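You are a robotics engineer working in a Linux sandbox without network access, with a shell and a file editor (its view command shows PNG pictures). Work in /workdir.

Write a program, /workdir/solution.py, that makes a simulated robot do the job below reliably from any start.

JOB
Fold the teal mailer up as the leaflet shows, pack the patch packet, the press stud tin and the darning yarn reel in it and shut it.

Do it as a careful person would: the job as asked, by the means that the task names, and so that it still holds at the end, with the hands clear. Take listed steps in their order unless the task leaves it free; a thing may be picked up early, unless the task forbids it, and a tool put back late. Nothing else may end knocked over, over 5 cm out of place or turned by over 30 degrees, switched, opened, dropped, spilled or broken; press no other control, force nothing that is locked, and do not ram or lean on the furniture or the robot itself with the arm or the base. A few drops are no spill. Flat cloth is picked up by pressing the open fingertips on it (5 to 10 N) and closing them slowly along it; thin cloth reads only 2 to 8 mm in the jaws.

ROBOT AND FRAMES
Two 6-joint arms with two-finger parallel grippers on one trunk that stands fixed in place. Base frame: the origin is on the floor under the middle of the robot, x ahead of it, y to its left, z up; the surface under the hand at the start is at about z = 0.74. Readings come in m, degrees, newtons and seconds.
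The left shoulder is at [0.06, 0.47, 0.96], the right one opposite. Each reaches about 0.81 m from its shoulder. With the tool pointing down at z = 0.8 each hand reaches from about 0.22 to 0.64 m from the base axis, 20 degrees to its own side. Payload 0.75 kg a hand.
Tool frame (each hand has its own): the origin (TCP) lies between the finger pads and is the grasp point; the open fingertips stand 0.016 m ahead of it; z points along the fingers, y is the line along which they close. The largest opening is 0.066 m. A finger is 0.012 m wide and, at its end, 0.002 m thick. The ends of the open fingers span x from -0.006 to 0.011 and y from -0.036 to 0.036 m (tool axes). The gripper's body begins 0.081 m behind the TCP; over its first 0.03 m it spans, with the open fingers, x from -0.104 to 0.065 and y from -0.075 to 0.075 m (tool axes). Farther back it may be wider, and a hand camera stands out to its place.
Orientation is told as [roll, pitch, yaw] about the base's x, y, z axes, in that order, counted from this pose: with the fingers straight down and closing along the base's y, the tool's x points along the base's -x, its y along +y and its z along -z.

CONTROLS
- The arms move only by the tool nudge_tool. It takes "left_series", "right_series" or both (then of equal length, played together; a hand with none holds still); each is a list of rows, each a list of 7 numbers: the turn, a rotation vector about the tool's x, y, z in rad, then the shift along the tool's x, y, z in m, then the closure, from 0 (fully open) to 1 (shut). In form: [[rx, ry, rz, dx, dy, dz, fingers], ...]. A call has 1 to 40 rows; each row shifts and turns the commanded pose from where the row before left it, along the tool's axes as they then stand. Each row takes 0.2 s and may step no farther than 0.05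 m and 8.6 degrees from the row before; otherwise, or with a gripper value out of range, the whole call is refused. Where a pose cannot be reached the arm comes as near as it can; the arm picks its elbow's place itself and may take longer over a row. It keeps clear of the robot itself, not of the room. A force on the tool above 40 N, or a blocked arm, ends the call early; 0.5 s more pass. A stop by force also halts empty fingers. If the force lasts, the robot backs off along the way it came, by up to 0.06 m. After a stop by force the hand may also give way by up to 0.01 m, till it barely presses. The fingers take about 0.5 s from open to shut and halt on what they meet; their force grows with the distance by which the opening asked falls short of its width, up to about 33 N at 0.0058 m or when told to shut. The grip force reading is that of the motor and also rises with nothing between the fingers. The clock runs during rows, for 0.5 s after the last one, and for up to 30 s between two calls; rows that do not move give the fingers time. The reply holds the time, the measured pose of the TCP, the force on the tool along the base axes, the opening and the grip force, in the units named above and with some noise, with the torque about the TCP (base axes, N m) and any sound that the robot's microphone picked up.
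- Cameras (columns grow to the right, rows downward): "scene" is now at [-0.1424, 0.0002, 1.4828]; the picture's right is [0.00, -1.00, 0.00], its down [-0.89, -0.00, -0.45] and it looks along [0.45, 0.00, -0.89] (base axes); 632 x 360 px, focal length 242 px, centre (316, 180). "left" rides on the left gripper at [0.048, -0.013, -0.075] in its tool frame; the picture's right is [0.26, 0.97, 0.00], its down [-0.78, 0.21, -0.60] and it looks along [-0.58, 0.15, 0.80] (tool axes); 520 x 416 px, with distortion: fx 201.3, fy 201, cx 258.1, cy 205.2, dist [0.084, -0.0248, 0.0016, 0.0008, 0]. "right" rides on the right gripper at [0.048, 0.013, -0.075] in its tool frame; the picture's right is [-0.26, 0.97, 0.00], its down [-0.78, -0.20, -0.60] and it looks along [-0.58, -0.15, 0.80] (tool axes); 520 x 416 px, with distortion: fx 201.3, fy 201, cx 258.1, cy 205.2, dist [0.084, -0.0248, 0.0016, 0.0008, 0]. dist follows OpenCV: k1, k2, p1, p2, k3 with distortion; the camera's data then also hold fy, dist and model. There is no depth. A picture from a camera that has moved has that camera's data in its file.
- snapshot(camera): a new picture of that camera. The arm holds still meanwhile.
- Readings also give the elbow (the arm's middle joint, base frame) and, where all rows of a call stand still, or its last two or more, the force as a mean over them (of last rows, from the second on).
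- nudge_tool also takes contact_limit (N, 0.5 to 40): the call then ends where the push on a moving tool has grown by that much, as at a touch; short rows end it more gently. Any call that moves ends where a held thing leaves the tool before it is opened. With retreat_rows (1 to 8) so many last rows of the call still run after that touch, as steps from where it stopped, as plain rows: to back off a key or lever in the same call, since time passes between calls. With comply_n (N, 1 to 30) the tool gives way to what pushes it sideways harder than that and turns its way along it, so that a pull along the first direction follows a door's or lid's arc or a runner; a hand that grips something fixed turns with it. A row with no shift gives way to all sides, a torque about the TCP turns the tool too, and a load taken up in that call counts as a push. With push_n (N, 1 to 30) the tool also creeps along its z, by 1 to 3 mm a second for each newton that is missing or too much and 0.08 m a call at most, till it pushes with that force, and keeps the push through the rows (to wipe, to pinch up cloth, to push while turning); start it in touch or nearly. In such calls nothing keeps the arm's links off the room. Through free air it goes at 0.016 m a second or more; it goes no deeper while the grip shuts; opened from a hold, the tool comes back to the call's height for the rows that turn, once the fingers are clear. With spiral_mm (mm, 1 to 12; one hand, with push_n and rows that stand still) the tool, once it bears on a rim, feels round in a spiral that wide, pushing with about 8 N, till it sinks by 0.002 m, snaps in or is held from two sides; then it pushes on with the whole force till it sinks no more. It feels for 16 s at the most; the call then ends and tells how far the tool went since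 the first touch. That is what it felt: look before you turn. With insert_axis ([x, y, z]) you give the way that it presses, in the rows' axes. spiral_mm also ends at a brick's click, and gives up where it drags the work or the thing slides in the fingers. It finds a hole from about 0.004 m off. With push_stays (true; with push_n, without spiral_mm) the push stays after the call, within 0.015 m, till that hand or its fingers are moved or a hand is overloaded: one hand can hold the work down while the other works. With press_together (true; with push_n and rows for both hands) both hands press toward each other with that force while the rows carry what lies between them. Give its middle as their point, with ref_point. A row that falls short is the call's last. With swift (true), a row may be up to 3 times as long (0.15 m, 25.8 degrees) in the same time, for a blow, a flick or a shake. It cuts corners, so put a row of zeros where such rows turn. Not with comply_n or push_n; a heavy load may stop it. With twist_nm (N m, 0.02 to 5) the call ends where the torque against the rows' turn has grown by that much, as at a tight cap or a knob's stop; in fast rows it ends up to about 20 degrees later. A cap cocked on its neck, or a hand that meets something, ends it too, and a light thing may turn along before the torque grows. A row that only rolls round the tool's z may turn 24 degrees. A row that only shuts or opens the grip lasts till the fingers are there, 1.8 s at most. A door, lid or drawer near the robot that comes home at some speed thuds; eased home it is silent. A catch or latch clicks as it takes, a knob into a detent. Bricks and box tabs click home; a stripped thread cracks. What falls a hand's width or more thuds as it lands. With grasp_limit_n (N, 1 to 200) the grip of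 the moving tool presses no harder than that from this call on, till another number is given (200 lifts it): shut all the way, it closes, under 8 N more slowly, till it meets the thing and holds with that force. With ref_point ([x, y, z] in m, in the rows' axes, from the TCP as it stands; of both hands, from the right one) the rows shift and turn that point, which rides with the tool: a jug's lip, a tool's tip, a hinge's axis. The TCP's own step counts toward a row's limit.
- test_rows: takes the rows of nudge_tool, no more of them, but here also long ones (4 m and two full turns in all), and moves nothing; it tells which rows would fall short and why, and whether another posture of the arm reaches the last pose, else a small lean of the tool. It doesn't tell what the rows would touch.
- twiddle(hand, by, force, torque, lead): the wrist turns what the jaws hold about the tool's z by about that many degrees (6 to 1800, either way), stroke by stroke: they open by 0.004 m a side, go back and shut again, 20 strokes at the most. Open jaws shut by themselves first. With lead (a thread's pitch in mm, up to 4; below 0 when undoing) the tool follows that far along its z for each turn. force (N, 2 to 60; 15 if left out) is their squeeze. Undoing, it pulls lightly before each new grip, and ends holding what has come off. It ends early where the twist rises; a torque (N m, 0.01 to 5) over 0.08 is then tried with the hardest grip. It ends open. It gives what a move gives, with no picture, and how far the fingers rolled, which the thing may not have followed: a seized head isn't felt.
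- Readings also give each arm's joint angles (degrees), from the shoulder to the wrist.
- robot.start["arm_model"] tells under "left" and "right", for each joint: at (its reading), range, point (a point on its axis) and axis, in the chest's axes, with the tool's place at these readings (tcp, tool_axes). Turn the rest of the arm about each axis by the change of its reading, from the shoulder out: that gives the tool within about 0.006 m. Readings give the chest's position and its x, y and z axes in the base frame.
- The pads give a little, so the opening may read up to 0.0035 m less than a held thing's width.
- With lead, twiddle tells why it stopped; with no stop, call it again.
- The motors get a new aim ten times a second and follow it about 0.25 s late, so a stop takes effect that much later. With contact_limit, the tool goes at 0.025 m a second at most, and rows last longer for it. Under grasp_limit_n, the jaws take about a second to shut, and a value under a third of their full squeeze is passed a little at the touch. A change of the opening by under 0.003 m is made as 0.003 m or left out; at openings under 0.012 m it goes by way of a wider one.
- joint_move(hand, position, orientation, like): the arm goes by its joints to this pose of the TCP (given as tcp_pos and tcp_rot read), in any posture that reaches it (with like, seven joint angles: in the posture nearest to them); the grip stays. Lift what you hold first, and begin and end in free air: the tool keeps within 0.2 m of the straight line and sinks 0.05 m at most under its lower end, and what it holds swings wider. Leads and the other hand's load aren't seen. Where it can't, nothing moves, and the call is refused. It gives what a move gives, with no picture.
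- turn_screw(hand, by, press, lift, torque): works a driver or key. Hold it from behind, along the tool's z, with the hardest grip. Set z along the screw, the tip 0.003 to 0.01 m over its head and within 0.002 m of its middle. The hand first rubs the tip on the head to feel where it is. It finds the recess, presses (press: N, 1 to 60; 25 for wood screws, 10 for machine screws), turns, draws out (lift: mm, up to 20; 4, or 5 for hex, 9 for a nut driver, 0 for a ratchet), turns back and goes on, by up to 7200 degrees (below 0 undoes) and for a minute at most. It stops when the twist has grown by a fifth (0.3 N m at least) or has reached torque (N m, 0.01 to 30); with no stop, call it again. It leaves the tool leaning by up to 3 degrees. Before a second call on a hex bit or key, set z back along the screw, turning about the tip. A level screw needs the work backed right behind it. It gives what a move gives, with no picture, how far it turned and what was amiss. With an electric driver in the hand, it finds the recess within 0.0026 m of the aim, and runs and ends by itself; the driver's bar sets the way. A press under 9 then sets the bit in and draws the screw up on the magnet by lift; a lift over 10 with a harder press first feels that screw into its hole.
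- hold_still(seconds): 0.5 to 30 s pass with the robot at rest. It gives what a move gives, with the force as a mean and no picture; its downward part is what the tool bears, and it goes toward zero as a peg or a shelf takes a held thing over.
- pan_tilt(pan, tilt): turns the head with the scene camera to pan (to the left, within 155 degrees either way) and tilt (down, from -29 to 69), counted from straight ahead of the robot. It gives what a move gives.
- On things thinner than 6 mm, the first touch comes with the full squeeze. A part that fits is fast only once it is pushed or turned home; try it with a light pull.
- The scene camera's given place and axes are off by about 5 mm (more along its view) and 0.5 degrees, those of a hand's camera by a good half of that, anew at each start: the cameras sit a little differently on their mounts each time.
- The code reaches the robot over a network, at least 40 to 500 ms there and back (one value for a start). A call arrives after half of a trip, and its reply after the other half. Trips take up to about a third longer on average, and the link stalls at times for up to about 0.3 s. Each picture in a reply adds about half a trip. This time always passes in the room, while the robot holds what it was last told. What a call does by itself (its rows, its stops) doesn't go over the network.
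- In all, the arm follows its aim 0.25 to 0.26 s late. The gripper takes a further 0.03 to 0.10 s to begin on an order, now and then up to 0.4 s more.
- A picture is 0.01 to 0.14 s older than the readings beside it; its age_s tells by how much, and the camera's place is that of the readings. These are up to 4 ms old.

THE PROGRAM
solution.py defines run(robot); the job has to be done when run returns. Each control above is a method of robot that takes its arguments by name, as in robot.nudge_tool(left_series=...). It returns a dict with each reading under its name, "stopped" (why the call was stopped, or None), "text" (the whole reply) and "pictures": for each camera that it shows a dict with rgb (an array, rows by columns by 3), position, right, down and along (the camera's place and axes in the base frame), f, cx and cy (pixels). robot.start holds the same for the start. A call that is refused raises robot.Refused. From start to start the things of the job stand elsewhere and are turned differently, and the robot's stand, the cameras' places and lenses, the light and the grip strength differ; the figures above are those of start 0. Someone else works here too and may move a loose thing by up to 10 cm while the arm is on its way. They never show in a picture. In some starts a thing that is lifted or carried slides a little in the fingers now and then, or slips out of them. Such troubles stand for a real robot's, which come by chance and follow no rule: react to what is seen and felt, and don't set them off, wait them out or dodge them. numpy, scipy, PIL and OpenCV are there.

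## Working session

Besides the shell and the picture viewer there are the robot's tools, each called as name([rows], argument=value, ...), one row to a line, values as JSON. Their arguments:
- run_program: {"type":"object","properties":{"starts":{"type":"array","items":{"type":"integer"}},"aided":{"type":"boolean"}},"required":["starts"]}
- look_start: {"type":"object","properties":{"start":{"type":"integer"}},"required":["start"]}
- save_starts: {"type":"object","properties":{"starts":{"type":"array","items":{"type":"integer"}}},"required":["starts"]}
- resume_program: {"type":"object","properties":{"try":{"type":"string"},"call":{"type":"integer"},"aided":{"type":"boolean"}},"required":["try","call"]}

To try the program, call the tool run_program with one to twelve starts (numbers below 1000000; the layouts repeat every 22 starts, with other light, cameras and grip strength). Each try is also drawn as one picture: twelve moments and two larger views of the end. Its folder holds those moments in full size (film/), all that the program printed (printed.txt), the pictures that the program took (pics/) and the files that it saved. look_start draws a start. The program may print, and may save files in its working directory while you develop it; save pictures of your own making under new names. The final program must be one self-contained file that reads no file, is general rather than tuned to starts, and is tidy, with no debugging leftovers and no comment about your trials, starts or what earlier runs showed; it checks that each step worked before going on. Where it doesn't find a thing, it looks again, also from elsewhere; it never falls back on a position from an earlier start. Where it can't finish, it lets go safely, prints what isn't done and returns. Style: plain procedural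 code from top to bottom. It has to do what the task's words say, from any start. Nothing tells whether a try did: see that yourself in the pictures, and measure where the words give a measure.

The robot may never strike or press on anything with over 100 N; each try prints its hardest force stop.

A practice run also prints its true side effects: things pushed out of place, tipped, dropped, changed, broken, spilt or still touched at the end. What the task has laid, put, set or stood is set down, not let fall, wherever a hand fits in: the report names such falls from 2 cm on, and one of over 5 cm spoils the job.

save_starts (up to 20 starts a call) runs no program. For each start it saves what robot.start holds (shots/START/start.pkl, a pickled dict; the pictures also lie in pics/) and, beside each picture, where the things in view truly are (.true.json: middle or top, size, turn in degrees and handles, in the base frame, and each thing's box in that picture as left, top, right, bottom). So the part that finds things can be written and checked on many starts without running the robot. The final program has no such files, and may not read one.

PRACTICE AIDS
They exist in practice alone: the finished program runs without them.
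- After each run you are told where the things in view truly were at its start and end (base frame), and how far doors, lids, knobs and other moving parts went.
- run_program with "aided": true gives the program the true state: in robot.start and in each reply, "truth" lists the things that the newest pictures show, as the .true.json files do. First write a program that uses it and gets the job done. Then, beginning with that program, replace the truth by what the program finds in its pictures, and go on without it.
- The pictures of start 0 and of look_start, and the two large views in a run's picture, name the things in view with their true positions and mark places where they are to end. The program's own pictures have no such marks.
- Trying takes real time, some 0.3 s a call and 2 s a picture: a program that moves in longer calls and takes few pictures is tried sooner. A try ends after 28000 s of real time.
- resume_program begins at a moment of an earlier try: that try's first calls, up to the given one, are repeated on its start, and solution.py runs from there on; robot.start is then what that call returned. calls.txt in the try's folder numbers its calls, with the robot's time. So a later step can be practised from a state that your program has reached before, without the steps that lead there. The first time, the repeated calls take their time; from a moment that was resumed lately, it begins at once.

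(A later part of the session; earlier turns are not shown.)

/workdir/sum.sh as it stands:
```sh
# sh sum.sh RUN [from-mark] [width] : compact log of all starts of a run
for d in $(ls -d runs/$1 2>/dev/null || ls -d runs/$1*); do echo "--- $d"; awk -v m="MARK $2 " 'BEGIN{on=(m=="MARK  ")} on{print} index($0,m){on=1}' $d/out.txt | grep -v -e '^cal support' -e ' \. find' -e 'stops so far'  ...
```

```bash
cd /workdir && sh sum.sh 047_start3 rfe 260 | head -32; sh sum.sh 047_start15 tin 200 | head -8;  grep -a -A12 "FAULT over darning" runs/047_start15/out.txt | grep -a find | head; grep -a "find darn" runs/047_start15/out.txt | tail -10
```

```text
--- runs/047_start3
#40 hold_front t379 p [-0.2 375.8 1.5] r [-1.7 0 -0.7] front=88 back=81 lid=12? Lfe=94 Rfe=92 Lbe=90 Rbe=95 ERR [0.2 1.6 -1.4] [1.3 0.1 0 ] n 231
#41 (stand_back_wall) t384 p [0.2 374.5 1.3] r [-1.3 0 -0.9] front=89 back=90 lid=12 Lfe=94 Rfe=92 Lbe=90 Rbe=95 | L dp [0 3 1] dr [-1 0 0] err [-1 -2 -2] F [-4 -3 4]
#42 stand_back_wall t388 p [0 374.3 1.1] r [-0.9 0.1 -0.8] front=89 back=84 lid=12 Lfe=94 Rfe=92 Lbe=90 Rbe=95? ERR [0.2 1.4 -1 ] [0.5 0.1 0.1] n 241
#43 (roll_wall) t401 p [-1.7 376.5 0.1] r [0 0 0] front=89 back=83 lid=12? Lfe=94 Rfe=92 Lbe=90 Rbe=89 Router=88 Rtop=84 Rinner=71 | L dp [0 2 1] dr [-1 1 0] err [-1 1 -2] F [-6 -5 5]
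 gap 8.5 8.5
#44 (roll_wall) t407 p [3.1 373.4 0.6] r [0.2 0.3 -2.2] front=89 back=83 lid=12? Lfe=94 Rfe=90 Lbe=90 Rbe=90 Router=90 Rtop=71 Rinner=109 | L dp [0 2 2] dr [-1 -1 0] err [2 -1 -1] F [-3 -2 2]
#45 roll_wall t411 p [3.3 374.4 0.7] r [0 -0.2 -1.9] front=89 back=82 lid=12 Lfe=94 Rfe=89 Lbe=90 Rbe=88 Router=51 Rtop=45 Rinner=62 ERR [-0.6 0.7 -0.7] [0 0.2 0.2] Rfe+6 Rbe+7 Rtop-9 n 284
Trouble: the right wall does not stay rolled
#46 (attempt) t411 p [3.3 374.4 0.8] r [-0.1 -0.2 -1.9] front=89 back=82 lid=12 Lfe=94 Rfe=89 Lbe=90 Rbe=88? Router=51 Rtop=45 Rinner=62 | L dp [0 1 1] dr [-1 -1 0] err [2 0 -1] F [-2 -2 2]
== MARK trouble t 411.5
#47 look_afresh t422 p [2.9 374.5 0.2] r [-0.1 0 -1.8] front=89 back=82 lid=12 Lfe=94 Rfe=89 Lbe=90 Rbe=88? Router=51 Rtop=45? Rinner=62 ERR [-0.1 0.9 -0.2] [0 0.1 0.2] Rfe+6 n 249
#48 look_afresh t422 p [2.9 374.5 0.2] r [-0.1 0 -1.8] front=89 back=82 lid=12 Lfe=94 Rfe=89 Lbe=90 Rbe=88? Router=51 Rtop=45? Rinner=62 ERR [-0.1 0.8 -0.2] [0.1 0.2 0.3] Rfe+6 n 254
#49 look_afresh t422 p [2.9 374.6 0 ] r [0 0 -1.8] front=89 back=82 lid=12 Lfe=94 Rfe=89 Lbe=90 Rbe=88? Router=51 Rtop=45? Rinner=62 ERR [-0.1 0.8 0.1] [0 0.2 0.3] Rfe+6 n 283
#50 hold_front t428 p [1.9 377.5 1.3] r [-0.2 -0.4 -0.4] front=89 back=82 lid=12 Lfe=94 Rfe=89 Lbe=90 Rbe=88? Router=51 Rtop=45? Rinner=62 ERR [-0.2 1.6 -1.1] [0.2 0.4 0.4] Rfe+6 n 237
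#51 (stand_back_wall) t435 p [3 377.7 0.8] r [-0.3 -0.2 -1.4] front=90 back=91 lid=12 Lfe=94 Rfe=89 Lbe=90 Rbe=88? Router=51 Rtop=45 Rinner=62 | L dp [0 1 1] dr [-1 -1 0] err [2 1 0] F [-3 -4 5]
#52 stand_back_wall t439 p [2.7 378.6 0.8] r [0 -0.3 -0.9] front=89 back=84 lid=12 Lfe=94 Rfe=89 Lbe=90 Rbe=88? Router=51? Rtop=45 Rinner=62? ERR [-0.1 1.5 -0.8] [0 0.3 0.4] Rfe+6 Rtop+5 n 239
 >> stopped in row 33 (right hand): the force on the tool passed its limit at 40 N (the readings are from after the stop); the commanded pose is now the measured one
Trouble: a move was cut short
#53 (attempt) t448 p [-4.3 386.4 0.2] r [-0.1 -0.1 2.8] front=89 back=83 lid=12 Lfe=94 Rfe=92 Lbe=90 Rbe=88? Router=89 Rtop=45 Rinner=62 | L dp [1 1 1] dr [-2 2 0] err [-1 8 -1] F [0 2 2]
== MARK trouble t 448.1
#54 look_afresh t458 p [-2.3 385.4 0.4] r [-0.2 0 1.3] front=89 back=82 lid=12 Lfe=94 Rfe=92 Lbe=90 Rbe=88? Router=51 Rtop=45? Rinner=62 ERR [-0.2 1.1 -0.2] [0.3 0.2 0.2] n 343
#55 look_afresh t458 p [-2.4 385.3 0.4] r [-0.3 0 1.3] front=89 back=82 lid=12 Lfe=94 Rfe=92 Lbe=90? Rbe=88? Router=51 Rtop=45? Rinner=62 ERR [-0.1 1.2 -0.2] [0.4 0.2 0.1] n 351
#56 look_afresh t458 p [-2.4 385.3 0.4] r [-0.3 0 1.3] front=89 back=82 lid=12 Lfe=94 Rfe=92 Lbe=90? Rbe=88? Router=51 Rtop=45? Rinner=62 ERR [-0.2 1.2 -0.2] [0.4 0.2 0.2] n 353
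#57 hold_front t466 p [-0.6 381.7 2 ] r [-1.1 -0.3 0 ] front=88 back=81 lid=12 Lfe=94 Rfe=92 Lbe=90? Rbe=88? Router=51 Rtop=45? Rinner=62 ERR [-0.3 2.4 -1.8] [0.9 0.4 0.5] n 234
#58 (stand_back_wall) t472 p [-0.5 379.3 1.1] r [-0.7 0 -0.4] front=89 back=87 lid=12 Lfe=94 Rfe=92 Lbe=90? Rbe=88? Router=51 Rtop=45 Rinner=62 | L dp [0 3 1] dr [-1 0 0] err [-1 2 1] F [-1 -1 4]
#59 stand_back_wall t476 p [-0.7 378.9 0.6] r [-0.4 -0.1 -0.5] front=89 back=84 lid=12 Lfe=94 Rfe=92 Lbe=90? Rbe=88? Router=51? Rtop=45 Rinner=62 ERR [-0.1 1.6 -0.6] [0.5 0.4 0.3] Rtop+5 n 237
 >> stopped in row 33 (right hand): the force on the tool passed its limit at 40 N (the readings are from after the stop); the commanded pose is now the measured one
Trouble: a move was cut short
#60 (attempt) t485 p [-8.1 386 0.1] r [0 0 3.6] front=89 back=82 lid=12 Lfe=94 Rfe=92 Lbe=90? Rbe=88? Router=83 Rtop=45 Rinner=62 | L dp [1 1 1] dr [-3 2 0] err [-4 6 -1] F [1 2 1]
== MARK trouble t 485.6
#61 look_afresh t496 p [-6.4 385.1 0.4] r [-0.3 0 1.8] front=89 back=82 lid=12 Lfe=94 Rfe=92 Lbe=90? Rbe=88? Router=51 Rtop=45? Rinner=62 ERR [0.2 0.6 -0.2] [0.4 0.1 0.1] n 345
--- runs/047_start15
#62 centre_tray t487 p [7.7 369 0.2] r [0.4 0 2.2] front=90 back=89 Rtop=94 Rinner=85 ERR [-0.4 2.9 -0.2] [-0.4 0.1 0 ] Rtop-8 Rinner+8 n 228
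 darning yarn reel gap 33.0
 ITEM darning yarn reel [264 522.4 16 ] -87.0 0 t 501.9
#63 (pick_up) t501 p [7.7 368.9 0.3] r [0.1 0 2.2] front=90 back=90 Rtop=94 Rinner=85 
 ITEM darning yarn reel [198.2 362.3 88 ] -10.0 1 t 506.9
#64 pack t506 p [7.7 369 0.3] r [0.2 -0.1 2.2] front=90 back=90 Rtop=94 Rinner=85 ERR [-0.8 1.7 -0.1] [-0.3 0.1 0 ] Rtop-8 Rinner+8 n 284
 FAULT over darning yarn reel 1
   . find darning yarn reel 0 0.35 [404. 589.   0.] 0 False
   . find darning yarn reel 0 0.34 [480. 296.   0.] 78 True
   . find darning yarn reel 1 0.34 [  5. 350.   0.] 0 False
   . find darning yarn reel 1 0.3 [124. 394.   0.] 82 True
   . find darning yarn reel 1 0.24 [450. 313.   0.] 0 False
   . find darning yarn reel 1 0.27 [460. 305.   0.] 162 True
   . find darning yarn reel 1 0.32 [418. 592.   0.] 0 False
   . find darning yarn reel 0 0.37 [-56. 664.   0.] 0 False
   . find darning yarn reel 0 0.34 [482. 294.   0.] 78 True
   . find darning yarn reel 1 0.34 [  5. 350.   0.] 0 False
   . find darning yarn reel 1 0.3 [124. 393.   0.] 84 True
   . find darning yarn reel 1 0.25 [438. 315.   0.] 0 False
   . find darning yarn reel 1 0.26 [460. 305.   0.] 162 True
   . find darning yarn reel 1 0.3 [408. 591.   0.] 0 False
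   . find darning yarn reel 1 0.36 [454. 585.   0.] 177 True
   . find darning yarn reel 1 0.21 [380. 596.   0.] 0 False
   . find darning yarn reel 1 0.32 [ 86. 445.   0.] 175 True
```

```bash
cd /workdir && ls && wc -l d2/*.py
```

```text
__pycache__
call.sh
d2
d2_043
d2_045
d2_046
d2_old
dev
ed.py
hp.py
key.sh
lv.py
mk.sh
o.sh
oo.sh
pics
runs
s2.sh
sh.py
shots
solution.py
start0
sum.sh
tr.py
v
   198 d2/a_base.py
   198 d2/b_move.py
   121 d2/c_dev.py
   282 d2/d_steps.py
    98 d2/dry.py
   232 d2/e_see.py
   131 d2/f_find.py
    57 d2/fake.py
   113 d2/g_look.py
   575 d2/h_steps.py
     6 d2/mkf.py
     9 d2/q.py
    11 d2/r1.py
     4 d2/r10.py
    35 d2/r11.py
    29 d2/r2.py
    16 d2/r3.py
     6 d2/r4.py
    21 d2/r5.py
    22 d2/r6.py
    14 d2/r7.py
     5 d2/r8.py
    19 d2/r9.py
     9 d2/t1.py
     5 d2/t2.py
    12 d2/t3.py
    15 d2/t4.py
    20 d2/t5.py
    21 d2/t6.py
     7 d2/t7.py
    13 d2/t8.py
    43 d2/vt.py
    31 d2/x1.py
    68 d2/z_run.py
  2446 total
```

```bash
cd /workdir && cat d2/a_base.py d2/b_move.py
```

```text
import re

import cv2
import numpy as np
from scipy.optimize import least_squares
from scipy.spatial.transform import Rotation

# All lengths are in mm and all angles in degrees, in the table frame: X to the robot's right,
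# Y ahead, Z up from the table top. A hand or a side is -1 (left) or +1 (right).
LEFT, RIGHT, SCENE = -1, 1, 0
HAND = {LEFT: "left", RIGHT: "right"}
TO_TABLE = np.array([[0.0, -1, 0], [1, 0, 0], [0, 0, 1]])
TABLE_Z = 740.0
TABLE_EDGE = 223.0
EYE = np.eye(3)
UP = EYE[2]
DOWNWARD = np.diag([-1.0, 1, -1])
NO_PUSH = np.zeros(3)
S = {}


# ---------------------------------------------------------------- small geometry

def vec(*v):
    return np.array(v, float)


def unit(v):
    return np.asarray(v, float) / np.linalg.norm(v)


def cos(a):
    return np.cos(np.radians(a))


def sin(a):
    return np.sin(np.radians(a))


def wrap(a, period=360):
    return (a + period / 2) % period - period / 2


def turn(v):
    return cv2.Rodrigues(np.radians(np.asarray(v, float)))[0]


def turn_of(R):
    return np.degrees(Rotation.from_matrix(R).as_rotvec())


def rx(a):
    return turn((a, 0, 0))


def ry(a):
    return turn((0, a, 0))


def rz(a):
    return turn((0, 0, a))


def tool(wrist, camera):
    """Tool axes from the direction tip -> wrist and the side that the camera is on."""
    z = -unit(wrist)
    x = unit(vec(*camera) - z * (z @ camera))
    return np.column_stack([x, np.cross(z, x), z])


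def to_table(p):
    return TO_TABLE @ (1000 * np.asarray(p, float)) - TABLE_Z * UP


# ---------------------------------------------------------------- the arms

TIP = 16.0
WRIST = 216.0
UPPER_ARM = vec(59.5, 0, 300)
FOREARM = 300.0
JOINT_LOW = vec(-172, -101, 5, -170, -101, -170)
JOINT_HIGH = vec(172, 67, 175, 170, 122, 170)
JOINT_STIFFNESS = vec(100, 265, 227, 25, 70, 10)
JOINT_FRICTION = vec(0.17, 0.38, 0.36, 0.19, 0.23, 0.22)
FRICTION_PER_NM = vec(0, 0.106, 0.058, 0.05, 0.05, 0)
SAG_PER_NM = vec(0, 0.161, 0.106, 0.37, 0.147, 0)


def shoulder(s):
    return vec(470 * s, 60, 220)


def chain(s, q):
    """Fingertip pose, and the point and axis of each joint."""
    R1 = rz(90 + s * q[0]) @ ry(q[1])
    R2 = R1 @ ry(q[2])
    R3 = R2 @ rz(s * q[3])
    R = R3 @ ry(q[4]) @ rz(s * q[5])
    base = shoulder(s)
    elbow = base + R1 @ UPPER_ARM
    wrist = elbow + FOREARM * R2[:, 2]
    points = np.array([base, base, elbow, wrist, wrist, wrist])
    axes = np.array([s * UP, R1[:, 1], R1[:, 1], s * R2[:, 2], R3[:, 1], s * R[:, 2]])
    return wrist + WRIST * R[:, 2], R, points, axes


def fk(s, q):
    return chain(s, q)[:2]


def postures(s, p, R):
    """Both wrist postures that put the fingertips at a pose."""
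    w = p - WRIST * R[:, 2] - shoulder(s)
    upper = np.linalg.norm(UPPER_ARM)
    kink = np.degrees(np.arctan2(UPPER_ARM[0], UPPER_ARM[2]))
    e = np.arccos(np.clip((w @ w - upper ** 2 - FOREARM ** 2) / (2 * upper * FOREARM), -1, 1))
    lean = np.arctan2(np.hypot(w[0], w[1]), w[2]) - np.arctan2(FOREARM * np.sin(e), upper + FOREARM * np.cos(e))
    heading = np.degrees(np.arctan2(-w[0], w[1]))
    q1, q2 = np.degrees(lean) - kink, np.degrees(e) + kink
    M = (rz(90 + heading) @ ry(q1 + q2)).T @ R
    a, b, c = np.degrees([np.arctan2(M[1, 2], M[0, 2]), np.arccos(np.clip(M[2, 2], -1, 1)), np.arctan2(M[2, 1], -M[2, 0])])
    return [vec(s * heading, q1, q2, s * a, b, s * c), vec(s * heading, q1, q2, wrap(s * a + 180), -b, wrap(s * c + 180))]


def ik(s, p, R, near):
    """The joints for a pose that follow on from those given."""
    return min((near + wrap(q - near) for q in postures(s, p, R)), key=lambda q: abs(q - near).sum())


def lead(s, q, rising, push):
    """How far the joints' command has to lie beyond q to make up for their friction, the arm's weight and a push."""
    p, R, points, axes = chain(s, q)
    torques = lambda at, force, joints: np.cross(axes, at - points) @ force * (np.arange(6) < joints) / 1000
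    weight = (torques(0.25 * points[0] + 0.75 * points[2], -7.7 * UP, 2) + torques((points[2] + points[3]) / 2, -7.3 * UP, 3)
              + torques(points[3] + 100 * R[:, 2], -9.4 * UP, 6))
    friction = JOINT_FRICTION + FRICTION_PER_NM * abs(weight)
    return (2 * rising - 1) * friction - SAG_PER_NM * weight + np.degrees(torques(p, push, 6) / JOINT_STIFFNESS)


# ---------------------------------------------------------------- the mailer

CARD = 2.8
MID = CARD / 2


def make_panels():
    """Name -> parent, a point on the crease, its axis and the outline, all on the flat blank."""
    panels = {
        "base": (None, None, None, [(-93.3, -54), (93.3, -54), (93.3, 54), (-93.3, 54)]),
        "front": ("base", (0, -54), (-1, 0), [(-90, -111.5), (-11.3, -111.5), (-7.8, -103.5), (0, -100.2), (7.8, -103.5),
                                              (11.3, -111.5), (90, -111.5), (90, -54), (-90, -54)]),
        "back": ("base", (0, 54), (1, 0), [(-90, 54), (90, 54), (90, 111.8), (-90, 111.8)]),
        "lid": ("back", (0, 111.8), (1, 0), [(-82.5, 111.8), (82.5, 111.8), (82.5, 216.4), (-82.5, 216.4)]),
        "tuck": ("lid", (0, 216.4), (1, 0), [(-76.9, 216.4), (76.9, 216.4), (76.9, 250), (72.2, 259.7), (65.7, 264.9), (57, 267.5),
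                                             (-57, 267.5), (-65.7, 264.9), (-72.2, 259.7), (-76.9, 250)]),
    }
    paired = [
        ("front ear", "front", [(90, -109.4), (113, -108.4), (139.3, -94), (139.3, -57.3), (90, -57.3)]),
        ("back ear", "back", [(90, 57.3), (139.3, 57.3), (139.3, 94), (113, 108.4), (90, 109.4)]),
        ("wing", "lid", [(82.5, 113.5), (100, 121), (109, 128.5), (118.7, 140), (130.3, 159), (130.3, 193), (82.5, 208.4)]),
        ("outer", "base", [(93.3, -55.1), (151.4, -55.1), (151.4, 55.1), (93.3, 55.1)]),
        ("top", "outer", [(151.4, -51.2), (158.1, -51.2), (158.1, 51.2), (151.4, 51.2)]),
        ("inner", "top", [(158.1, -51.1), (213.7, -47.9), (213.7, 47.9), (158.1, 51.1)]),
    ]
    for name, parent, outline in paired:
        for s in (LEFT, RIGHT):
            mirrored = [(s * x, y) for x, y in outline][::s]
            panels[side(s, name)] = (parent if parent in panels else side(s, parent), (s * outline[0][0], 0), (0, -s), mirrored)
    return panels


def side(s, name):
    return HAND[s] + " " + name


PANELS = make_panels()
CREASES = list(PANELS)[1:]


def frames(box):
    """For each panel, the motion that takes it from the flat blank to where it is."""
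    out = {"base": (box["p"], box["R"])}
    for name in CREASES:
        parent, point, axis, _ = PANELS[name]
        point, R = vec(*point, MID), turn(box[name] * vec(*axis, 0))
        p0, R0 = out[parent]
        out[name] = (p0 + R0 @ (point - R @ point), R0 @ R)
    return out


def flat_box(x, y, yaw=0):
    return dict({name: 0.0 for name in CREASES}, p=vec(x, y, 0), R=rz(yaw))


def tipped(box, point, rotation, shift=(0, 0, 0)):
    """The box turned about one of its points by a rotation vector in its own axes, then shifted."""
    R = box["R"] @ turn(rotation)
    return dict(box, R=R, p=box["p"] + (box["R"] - R) @ vec(*point) + shift)


# ---------------------------------------------------------------- moving

def require(good, trouble):
    if not good:
        raise RuntimeError(trouble)


def joints_read(s):
    return np.delete(np.array(S["reply"][HAND[s] + "_joint angles"], float), 2)


def pose_read(s):
    roll, pitch, yaw = S["reply"][HAND[s] + "_tcp_rot"]
    R = TO_TABLE @ rz(yaw) @ ry(pitch) @ rx(roll) @ DOWNWARD
    return to_table(S["reply"][HAND[s] + "_tcp_pos"]) + TIP * R[:, 2], R


def motor_joints(s):
    return ik(s, *pose_read(s), joints_read(s))


def gap(s):
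    return 1000 * S["reply"][HAND[s] + "_finger_gap"]


def true_pose(s, q):
    """Where the fingertips truly are at these readings. An arm errs in its joints' zeros and its shoulder's pose."""
    zeros, shift, tilt = np.split(S["arm"][s], (6, 9))
    p, R = fk(s, q + zeros)
    return shoulder(s) + shift + turn(tilt) @ (p - shoulder(s)), turn(tilt) @ R


def joints_for(s, p, R, near):
    zeros, shift, tilt = np.split(S["arm"][s], (6, 9))
    return ik(s, shoulder(s) + (p - shoulder(s) - shift) @ turn(tilt), turn(tilt).T @ R, near + zeros) - zeros


def tip_pose(s):
    return true_pose(s, motor_joints(s))


def take_over(s):
    """Goes on from where the hand is; a joint move to that place makes the robot's commanded pose known."""
    q, (p, R) = motor_joints(s), tip_pose(s)
    S["aim"][s] = dict(S["aim"].get(s, dict(gap=min(gap(s), 66.0))), p=p, R=R, push=NO_PUSH)
    S["joints"][s], S["heading"][s], S["trim"][s] = q, np.full(6, 0.5), np.zeros(6)
    p, R = S["command"][s] = fk(s, q + lead(s, q, 0.5, NO_PUSH))
    position = (p - TIP * R[:, 2] + TABLE_Z * UP) @ TO_TABLE / 1000
    orientation = Rotation.from_matrix(TO_TABLE.T @ R @ DOWNWARD).as_euler("xyz", degrees=True)
    try:
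        S["reply"] = S["robot"].joint_move(hand=HAND[s], position=position.tolist(), orientation=orientation.tolist(),
                                           like=S["reply"][HAND[s] + "_joint angles"])
        dev_after()
    except S["robot"].Refused as e:
        dev_note("REFUSED", e)
        S["command"][s] = pose_read(s)


def begin(robot):
    S.update(robot=robot, reply=robot.start, command={}, joints={}, aim={}, heading={}, trim={}, hold={}, heard="", things={},
             arm={s: np.zeros(12) for s in HAND}, mount={s: np.zeros(6) for s in (*HAND, SCENE)},
             doubt=dict.fromkeys(CREASES, 0.5), widths={})


def row_to(s, aim):
    """The row that takes the true fingertips to an aim, allowing for the joints' errors, friction and give."""
    q = joints_for(s, aim["p"], aim["R"], S["joints"][s])
    S["trim"][s] = S["trim"][s] * np.exp(-abs(q - S["joints"][s]).max() / 15)
    S["heading"][s] = rising = np.clip(S["heading"][s] + (q - S["joints"][s]) / 0.15, 0, 1)
    S["joints"][s], S["aim"][s] = q, aim
    p, R = fk(s, q + lead(s, q, rising, aim["push"]) + S["trim"][s])
    p0, R0 = S["command"][s]
    tcp = p0 - TIP * R0[:, 2]
    shift, spin = R0.T @ (p - TIP * R[:, 2] - tcp), turn_of(R0.T @ R)
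    shift *= min(1, 49.5 / (np.linalg.norm(shift) + 1e-9))
    spin *= min(1, 8.5 / (np.linalg.norm(spin) + 1e-9))
    R = R0 @ turn(spin)
    S["command"][s] = (tcp + R0 @ shift + TIP * R[:, 2], R)
    return [float(v) for v in (*np.radians(spin), *(shift / 1000), np.clip(1 - aim["gap"] / 66, 0, 1))]


def play(tracks, **options):
    """Runs a list of aims for each hand, one aim a row."""
    count, done = max(len(track) for track in tracks.values()), 0
    while done < count:
        rows = range(done, min(done + 40, count))
        series = {HAND[s] + "_series": [row_to(s, track[min(i, len(track) - 1)]) for i in rows] for s, track in tracks.items()}
        S["reply"] = reply = S["robot"].nudge_tool(**series, **options)
        S["heard"] += reply["text"]
        dev_after()
        if reply["stopped"] or "out of reach" in reply["text"]:
            short = max(np.linalg.norm(tip_pose(s)[0] - S["aim"][s]["p"]) for s in tracks)
            for s in tracks:
                take_over(s)
            require("left the tool" in reply["text"] if reply["stopped"] else short < 15, "a move was cut short")
        check_grips()
        done += int(re.search(r"stopped in row (\d+)", reply["text"])[1]) if reply["stopped"] else len(rows)


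def check_grips():
    for s, width in S["widths"].items():
        require(gap(s) > 0.4 * width, "the %s hand lost its grip" % HAND[s])


def wait(seconds):
    S["reply"] = S["robot"].hold_still(seconds=seconds)
    check_grips()


def settle(*hands, within=1.5, tries=3):
    """Trims the command until the fingertips are at their aim."""
    for _ in range(tries):
        off = [s for s in hands if np.linalg.norm(tip_pose(s)[0] - S["aim"][s]["p"]) > within]
        if not off:
            return
        for s in off:
            q = motor_joints(s)
            missing = S["joints"][s] - q
            onward = (missing > 0) == (S["heading"][s] > 0.5)
            S["trim"][s] = S["trim"][s] + np.where(onward, missing, 0)
            S["joints"][s] = np.where(onward, S["joints"][s], q)
        play({s: [S["aim"][s]] * 2 for s in off})


def between(s, a, b, q, count):
    """Aims from a to b: a straight line for the tips; where b names a wrist posture, the turn goes by the joints."""
    spin = turn_of(a["R"].T @ b["R"])
    q = ik(s, a["p"], a["R"], q)
    goal = ik(s, b["p"], b["R"], q)
    wide = "wrist" in b
    if wide:
        goal = postures(s, b["p"], b["R"])[b["wrist"] < 0]
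    steps = np.arange(1, count + 1) / count
    turns = [fk(s, q + (goal - q) * u)[1] if wide else a["R"] @ turn(spin * u) for u in steps]
    return [dict({k: a[k] + (b[k] - a[k]) * u for k in ("p", "gap", "push")}, R=R) for u, R in zip(steps, turns)], goal


def move(ways, step=25, **options):
    """Takes each hand through its list of goals; the hands reach goals of the same number together."""
    tracks = {s: [] for s in ways}
    last = {s: (S["aim"][s], S["joints"][s]) for s in ways}
    for i in range(max(len(way) for way in ways.values())):
        goals = {s: dict(last[s][0], **(way[i] if i < len(way) else {})) for s, way in ways.items()}
        count = 1
        for s, goal in goals.items():
            aim, q = last[s]
            probe = [aim] + between(s, aim, goal, q, 6)[0]
            swing = 6 * max(np.linalg.norm(turn_of(a["R"].T @ b["R"])) for a, b in zip(probe, probe[1:]))
            travel = max(np.linalg.norm(goal["p"] - aim["p"]), 2 * abs(goal["gap"] - aim["gap"]))
            count = max(count, goal.pop("rows", 1), int(np.ceil(max(travel / step, swing / 7.5))))
        for s, goal in goals.items():
            aims, q = between(s, last[s][0], goal, last[s][1], count)
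            tracks[s] += aims
            last[s] = (aims[-1], q)
    dev_check(tracks, None)
    play(tracks, **options)


def on(panel, point, R=None, box=None, **more):
    """A goal given on the flat blank, riding with a panel."""
    p0, R0 = frames(box or S["box"])[panel]
    return dict(more, p=p0 + R0 @ vec(*point), **({} if R is None else {"R": R0 @ R}))


def backed(goal, distance, **more):
    return dict(goal, p=goal["p"] - distance * goal["R"][:, 2], **more)


def follow(*boxes, step=18, swing=6, push=None):
    """Takes the mailer through the given shapes and places; the hands that hold it ride with their panels."""
    tracks, shapes = {s: [] for s in S["hold"]}, []
    for b in boxes:
        a = S["box"]
        spin = turn_of(a["R"].T @ b["R"])
        blend = lambda u: dict({k: a[k] + (b[k] - a[k]) * u for k in ["p"] + CREASES}, R=a["R"] @ turn(spin * u))
        count = 1
        for hold in S["hold"].values():
            probe = [on(*hold, box=blend(u)) for u in np.linspace(0, 1, 5)]
            for g, h in zip(probe, probe[1:]):
                count = max(count, 4 * np.linalg.norm(h["p"] - g["p"]) / step, 4 * np.linalg.norm(turn_of(g["R"].T @ h["R"])) / swing)
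        count = int(np.ceil(count))
        for i in range(1, count + 1):
            shapes.append(blend(i / count))
            for s, hold in S["hold"].items():
                tracks[s].append(dict(S["aim"][s], **on(*hold, box=shapes[-1]), push=vec(*(push or {}).get(s, (0, 0, 0)))))
        S["box"] = b
    dev_check(tracks, shapes)
    try:
        play(tracks)
    except RuntimeError:
        S["box"] = min(shapes, key=lambda box: sum(np.linalg.norm(on(*hold, box=box)["p"] - tip_pose(s)[0]) for s, hold in S["hold"].items()))
        raise


def shaped(**angles):
    return dict(S["box"], **angles)
```

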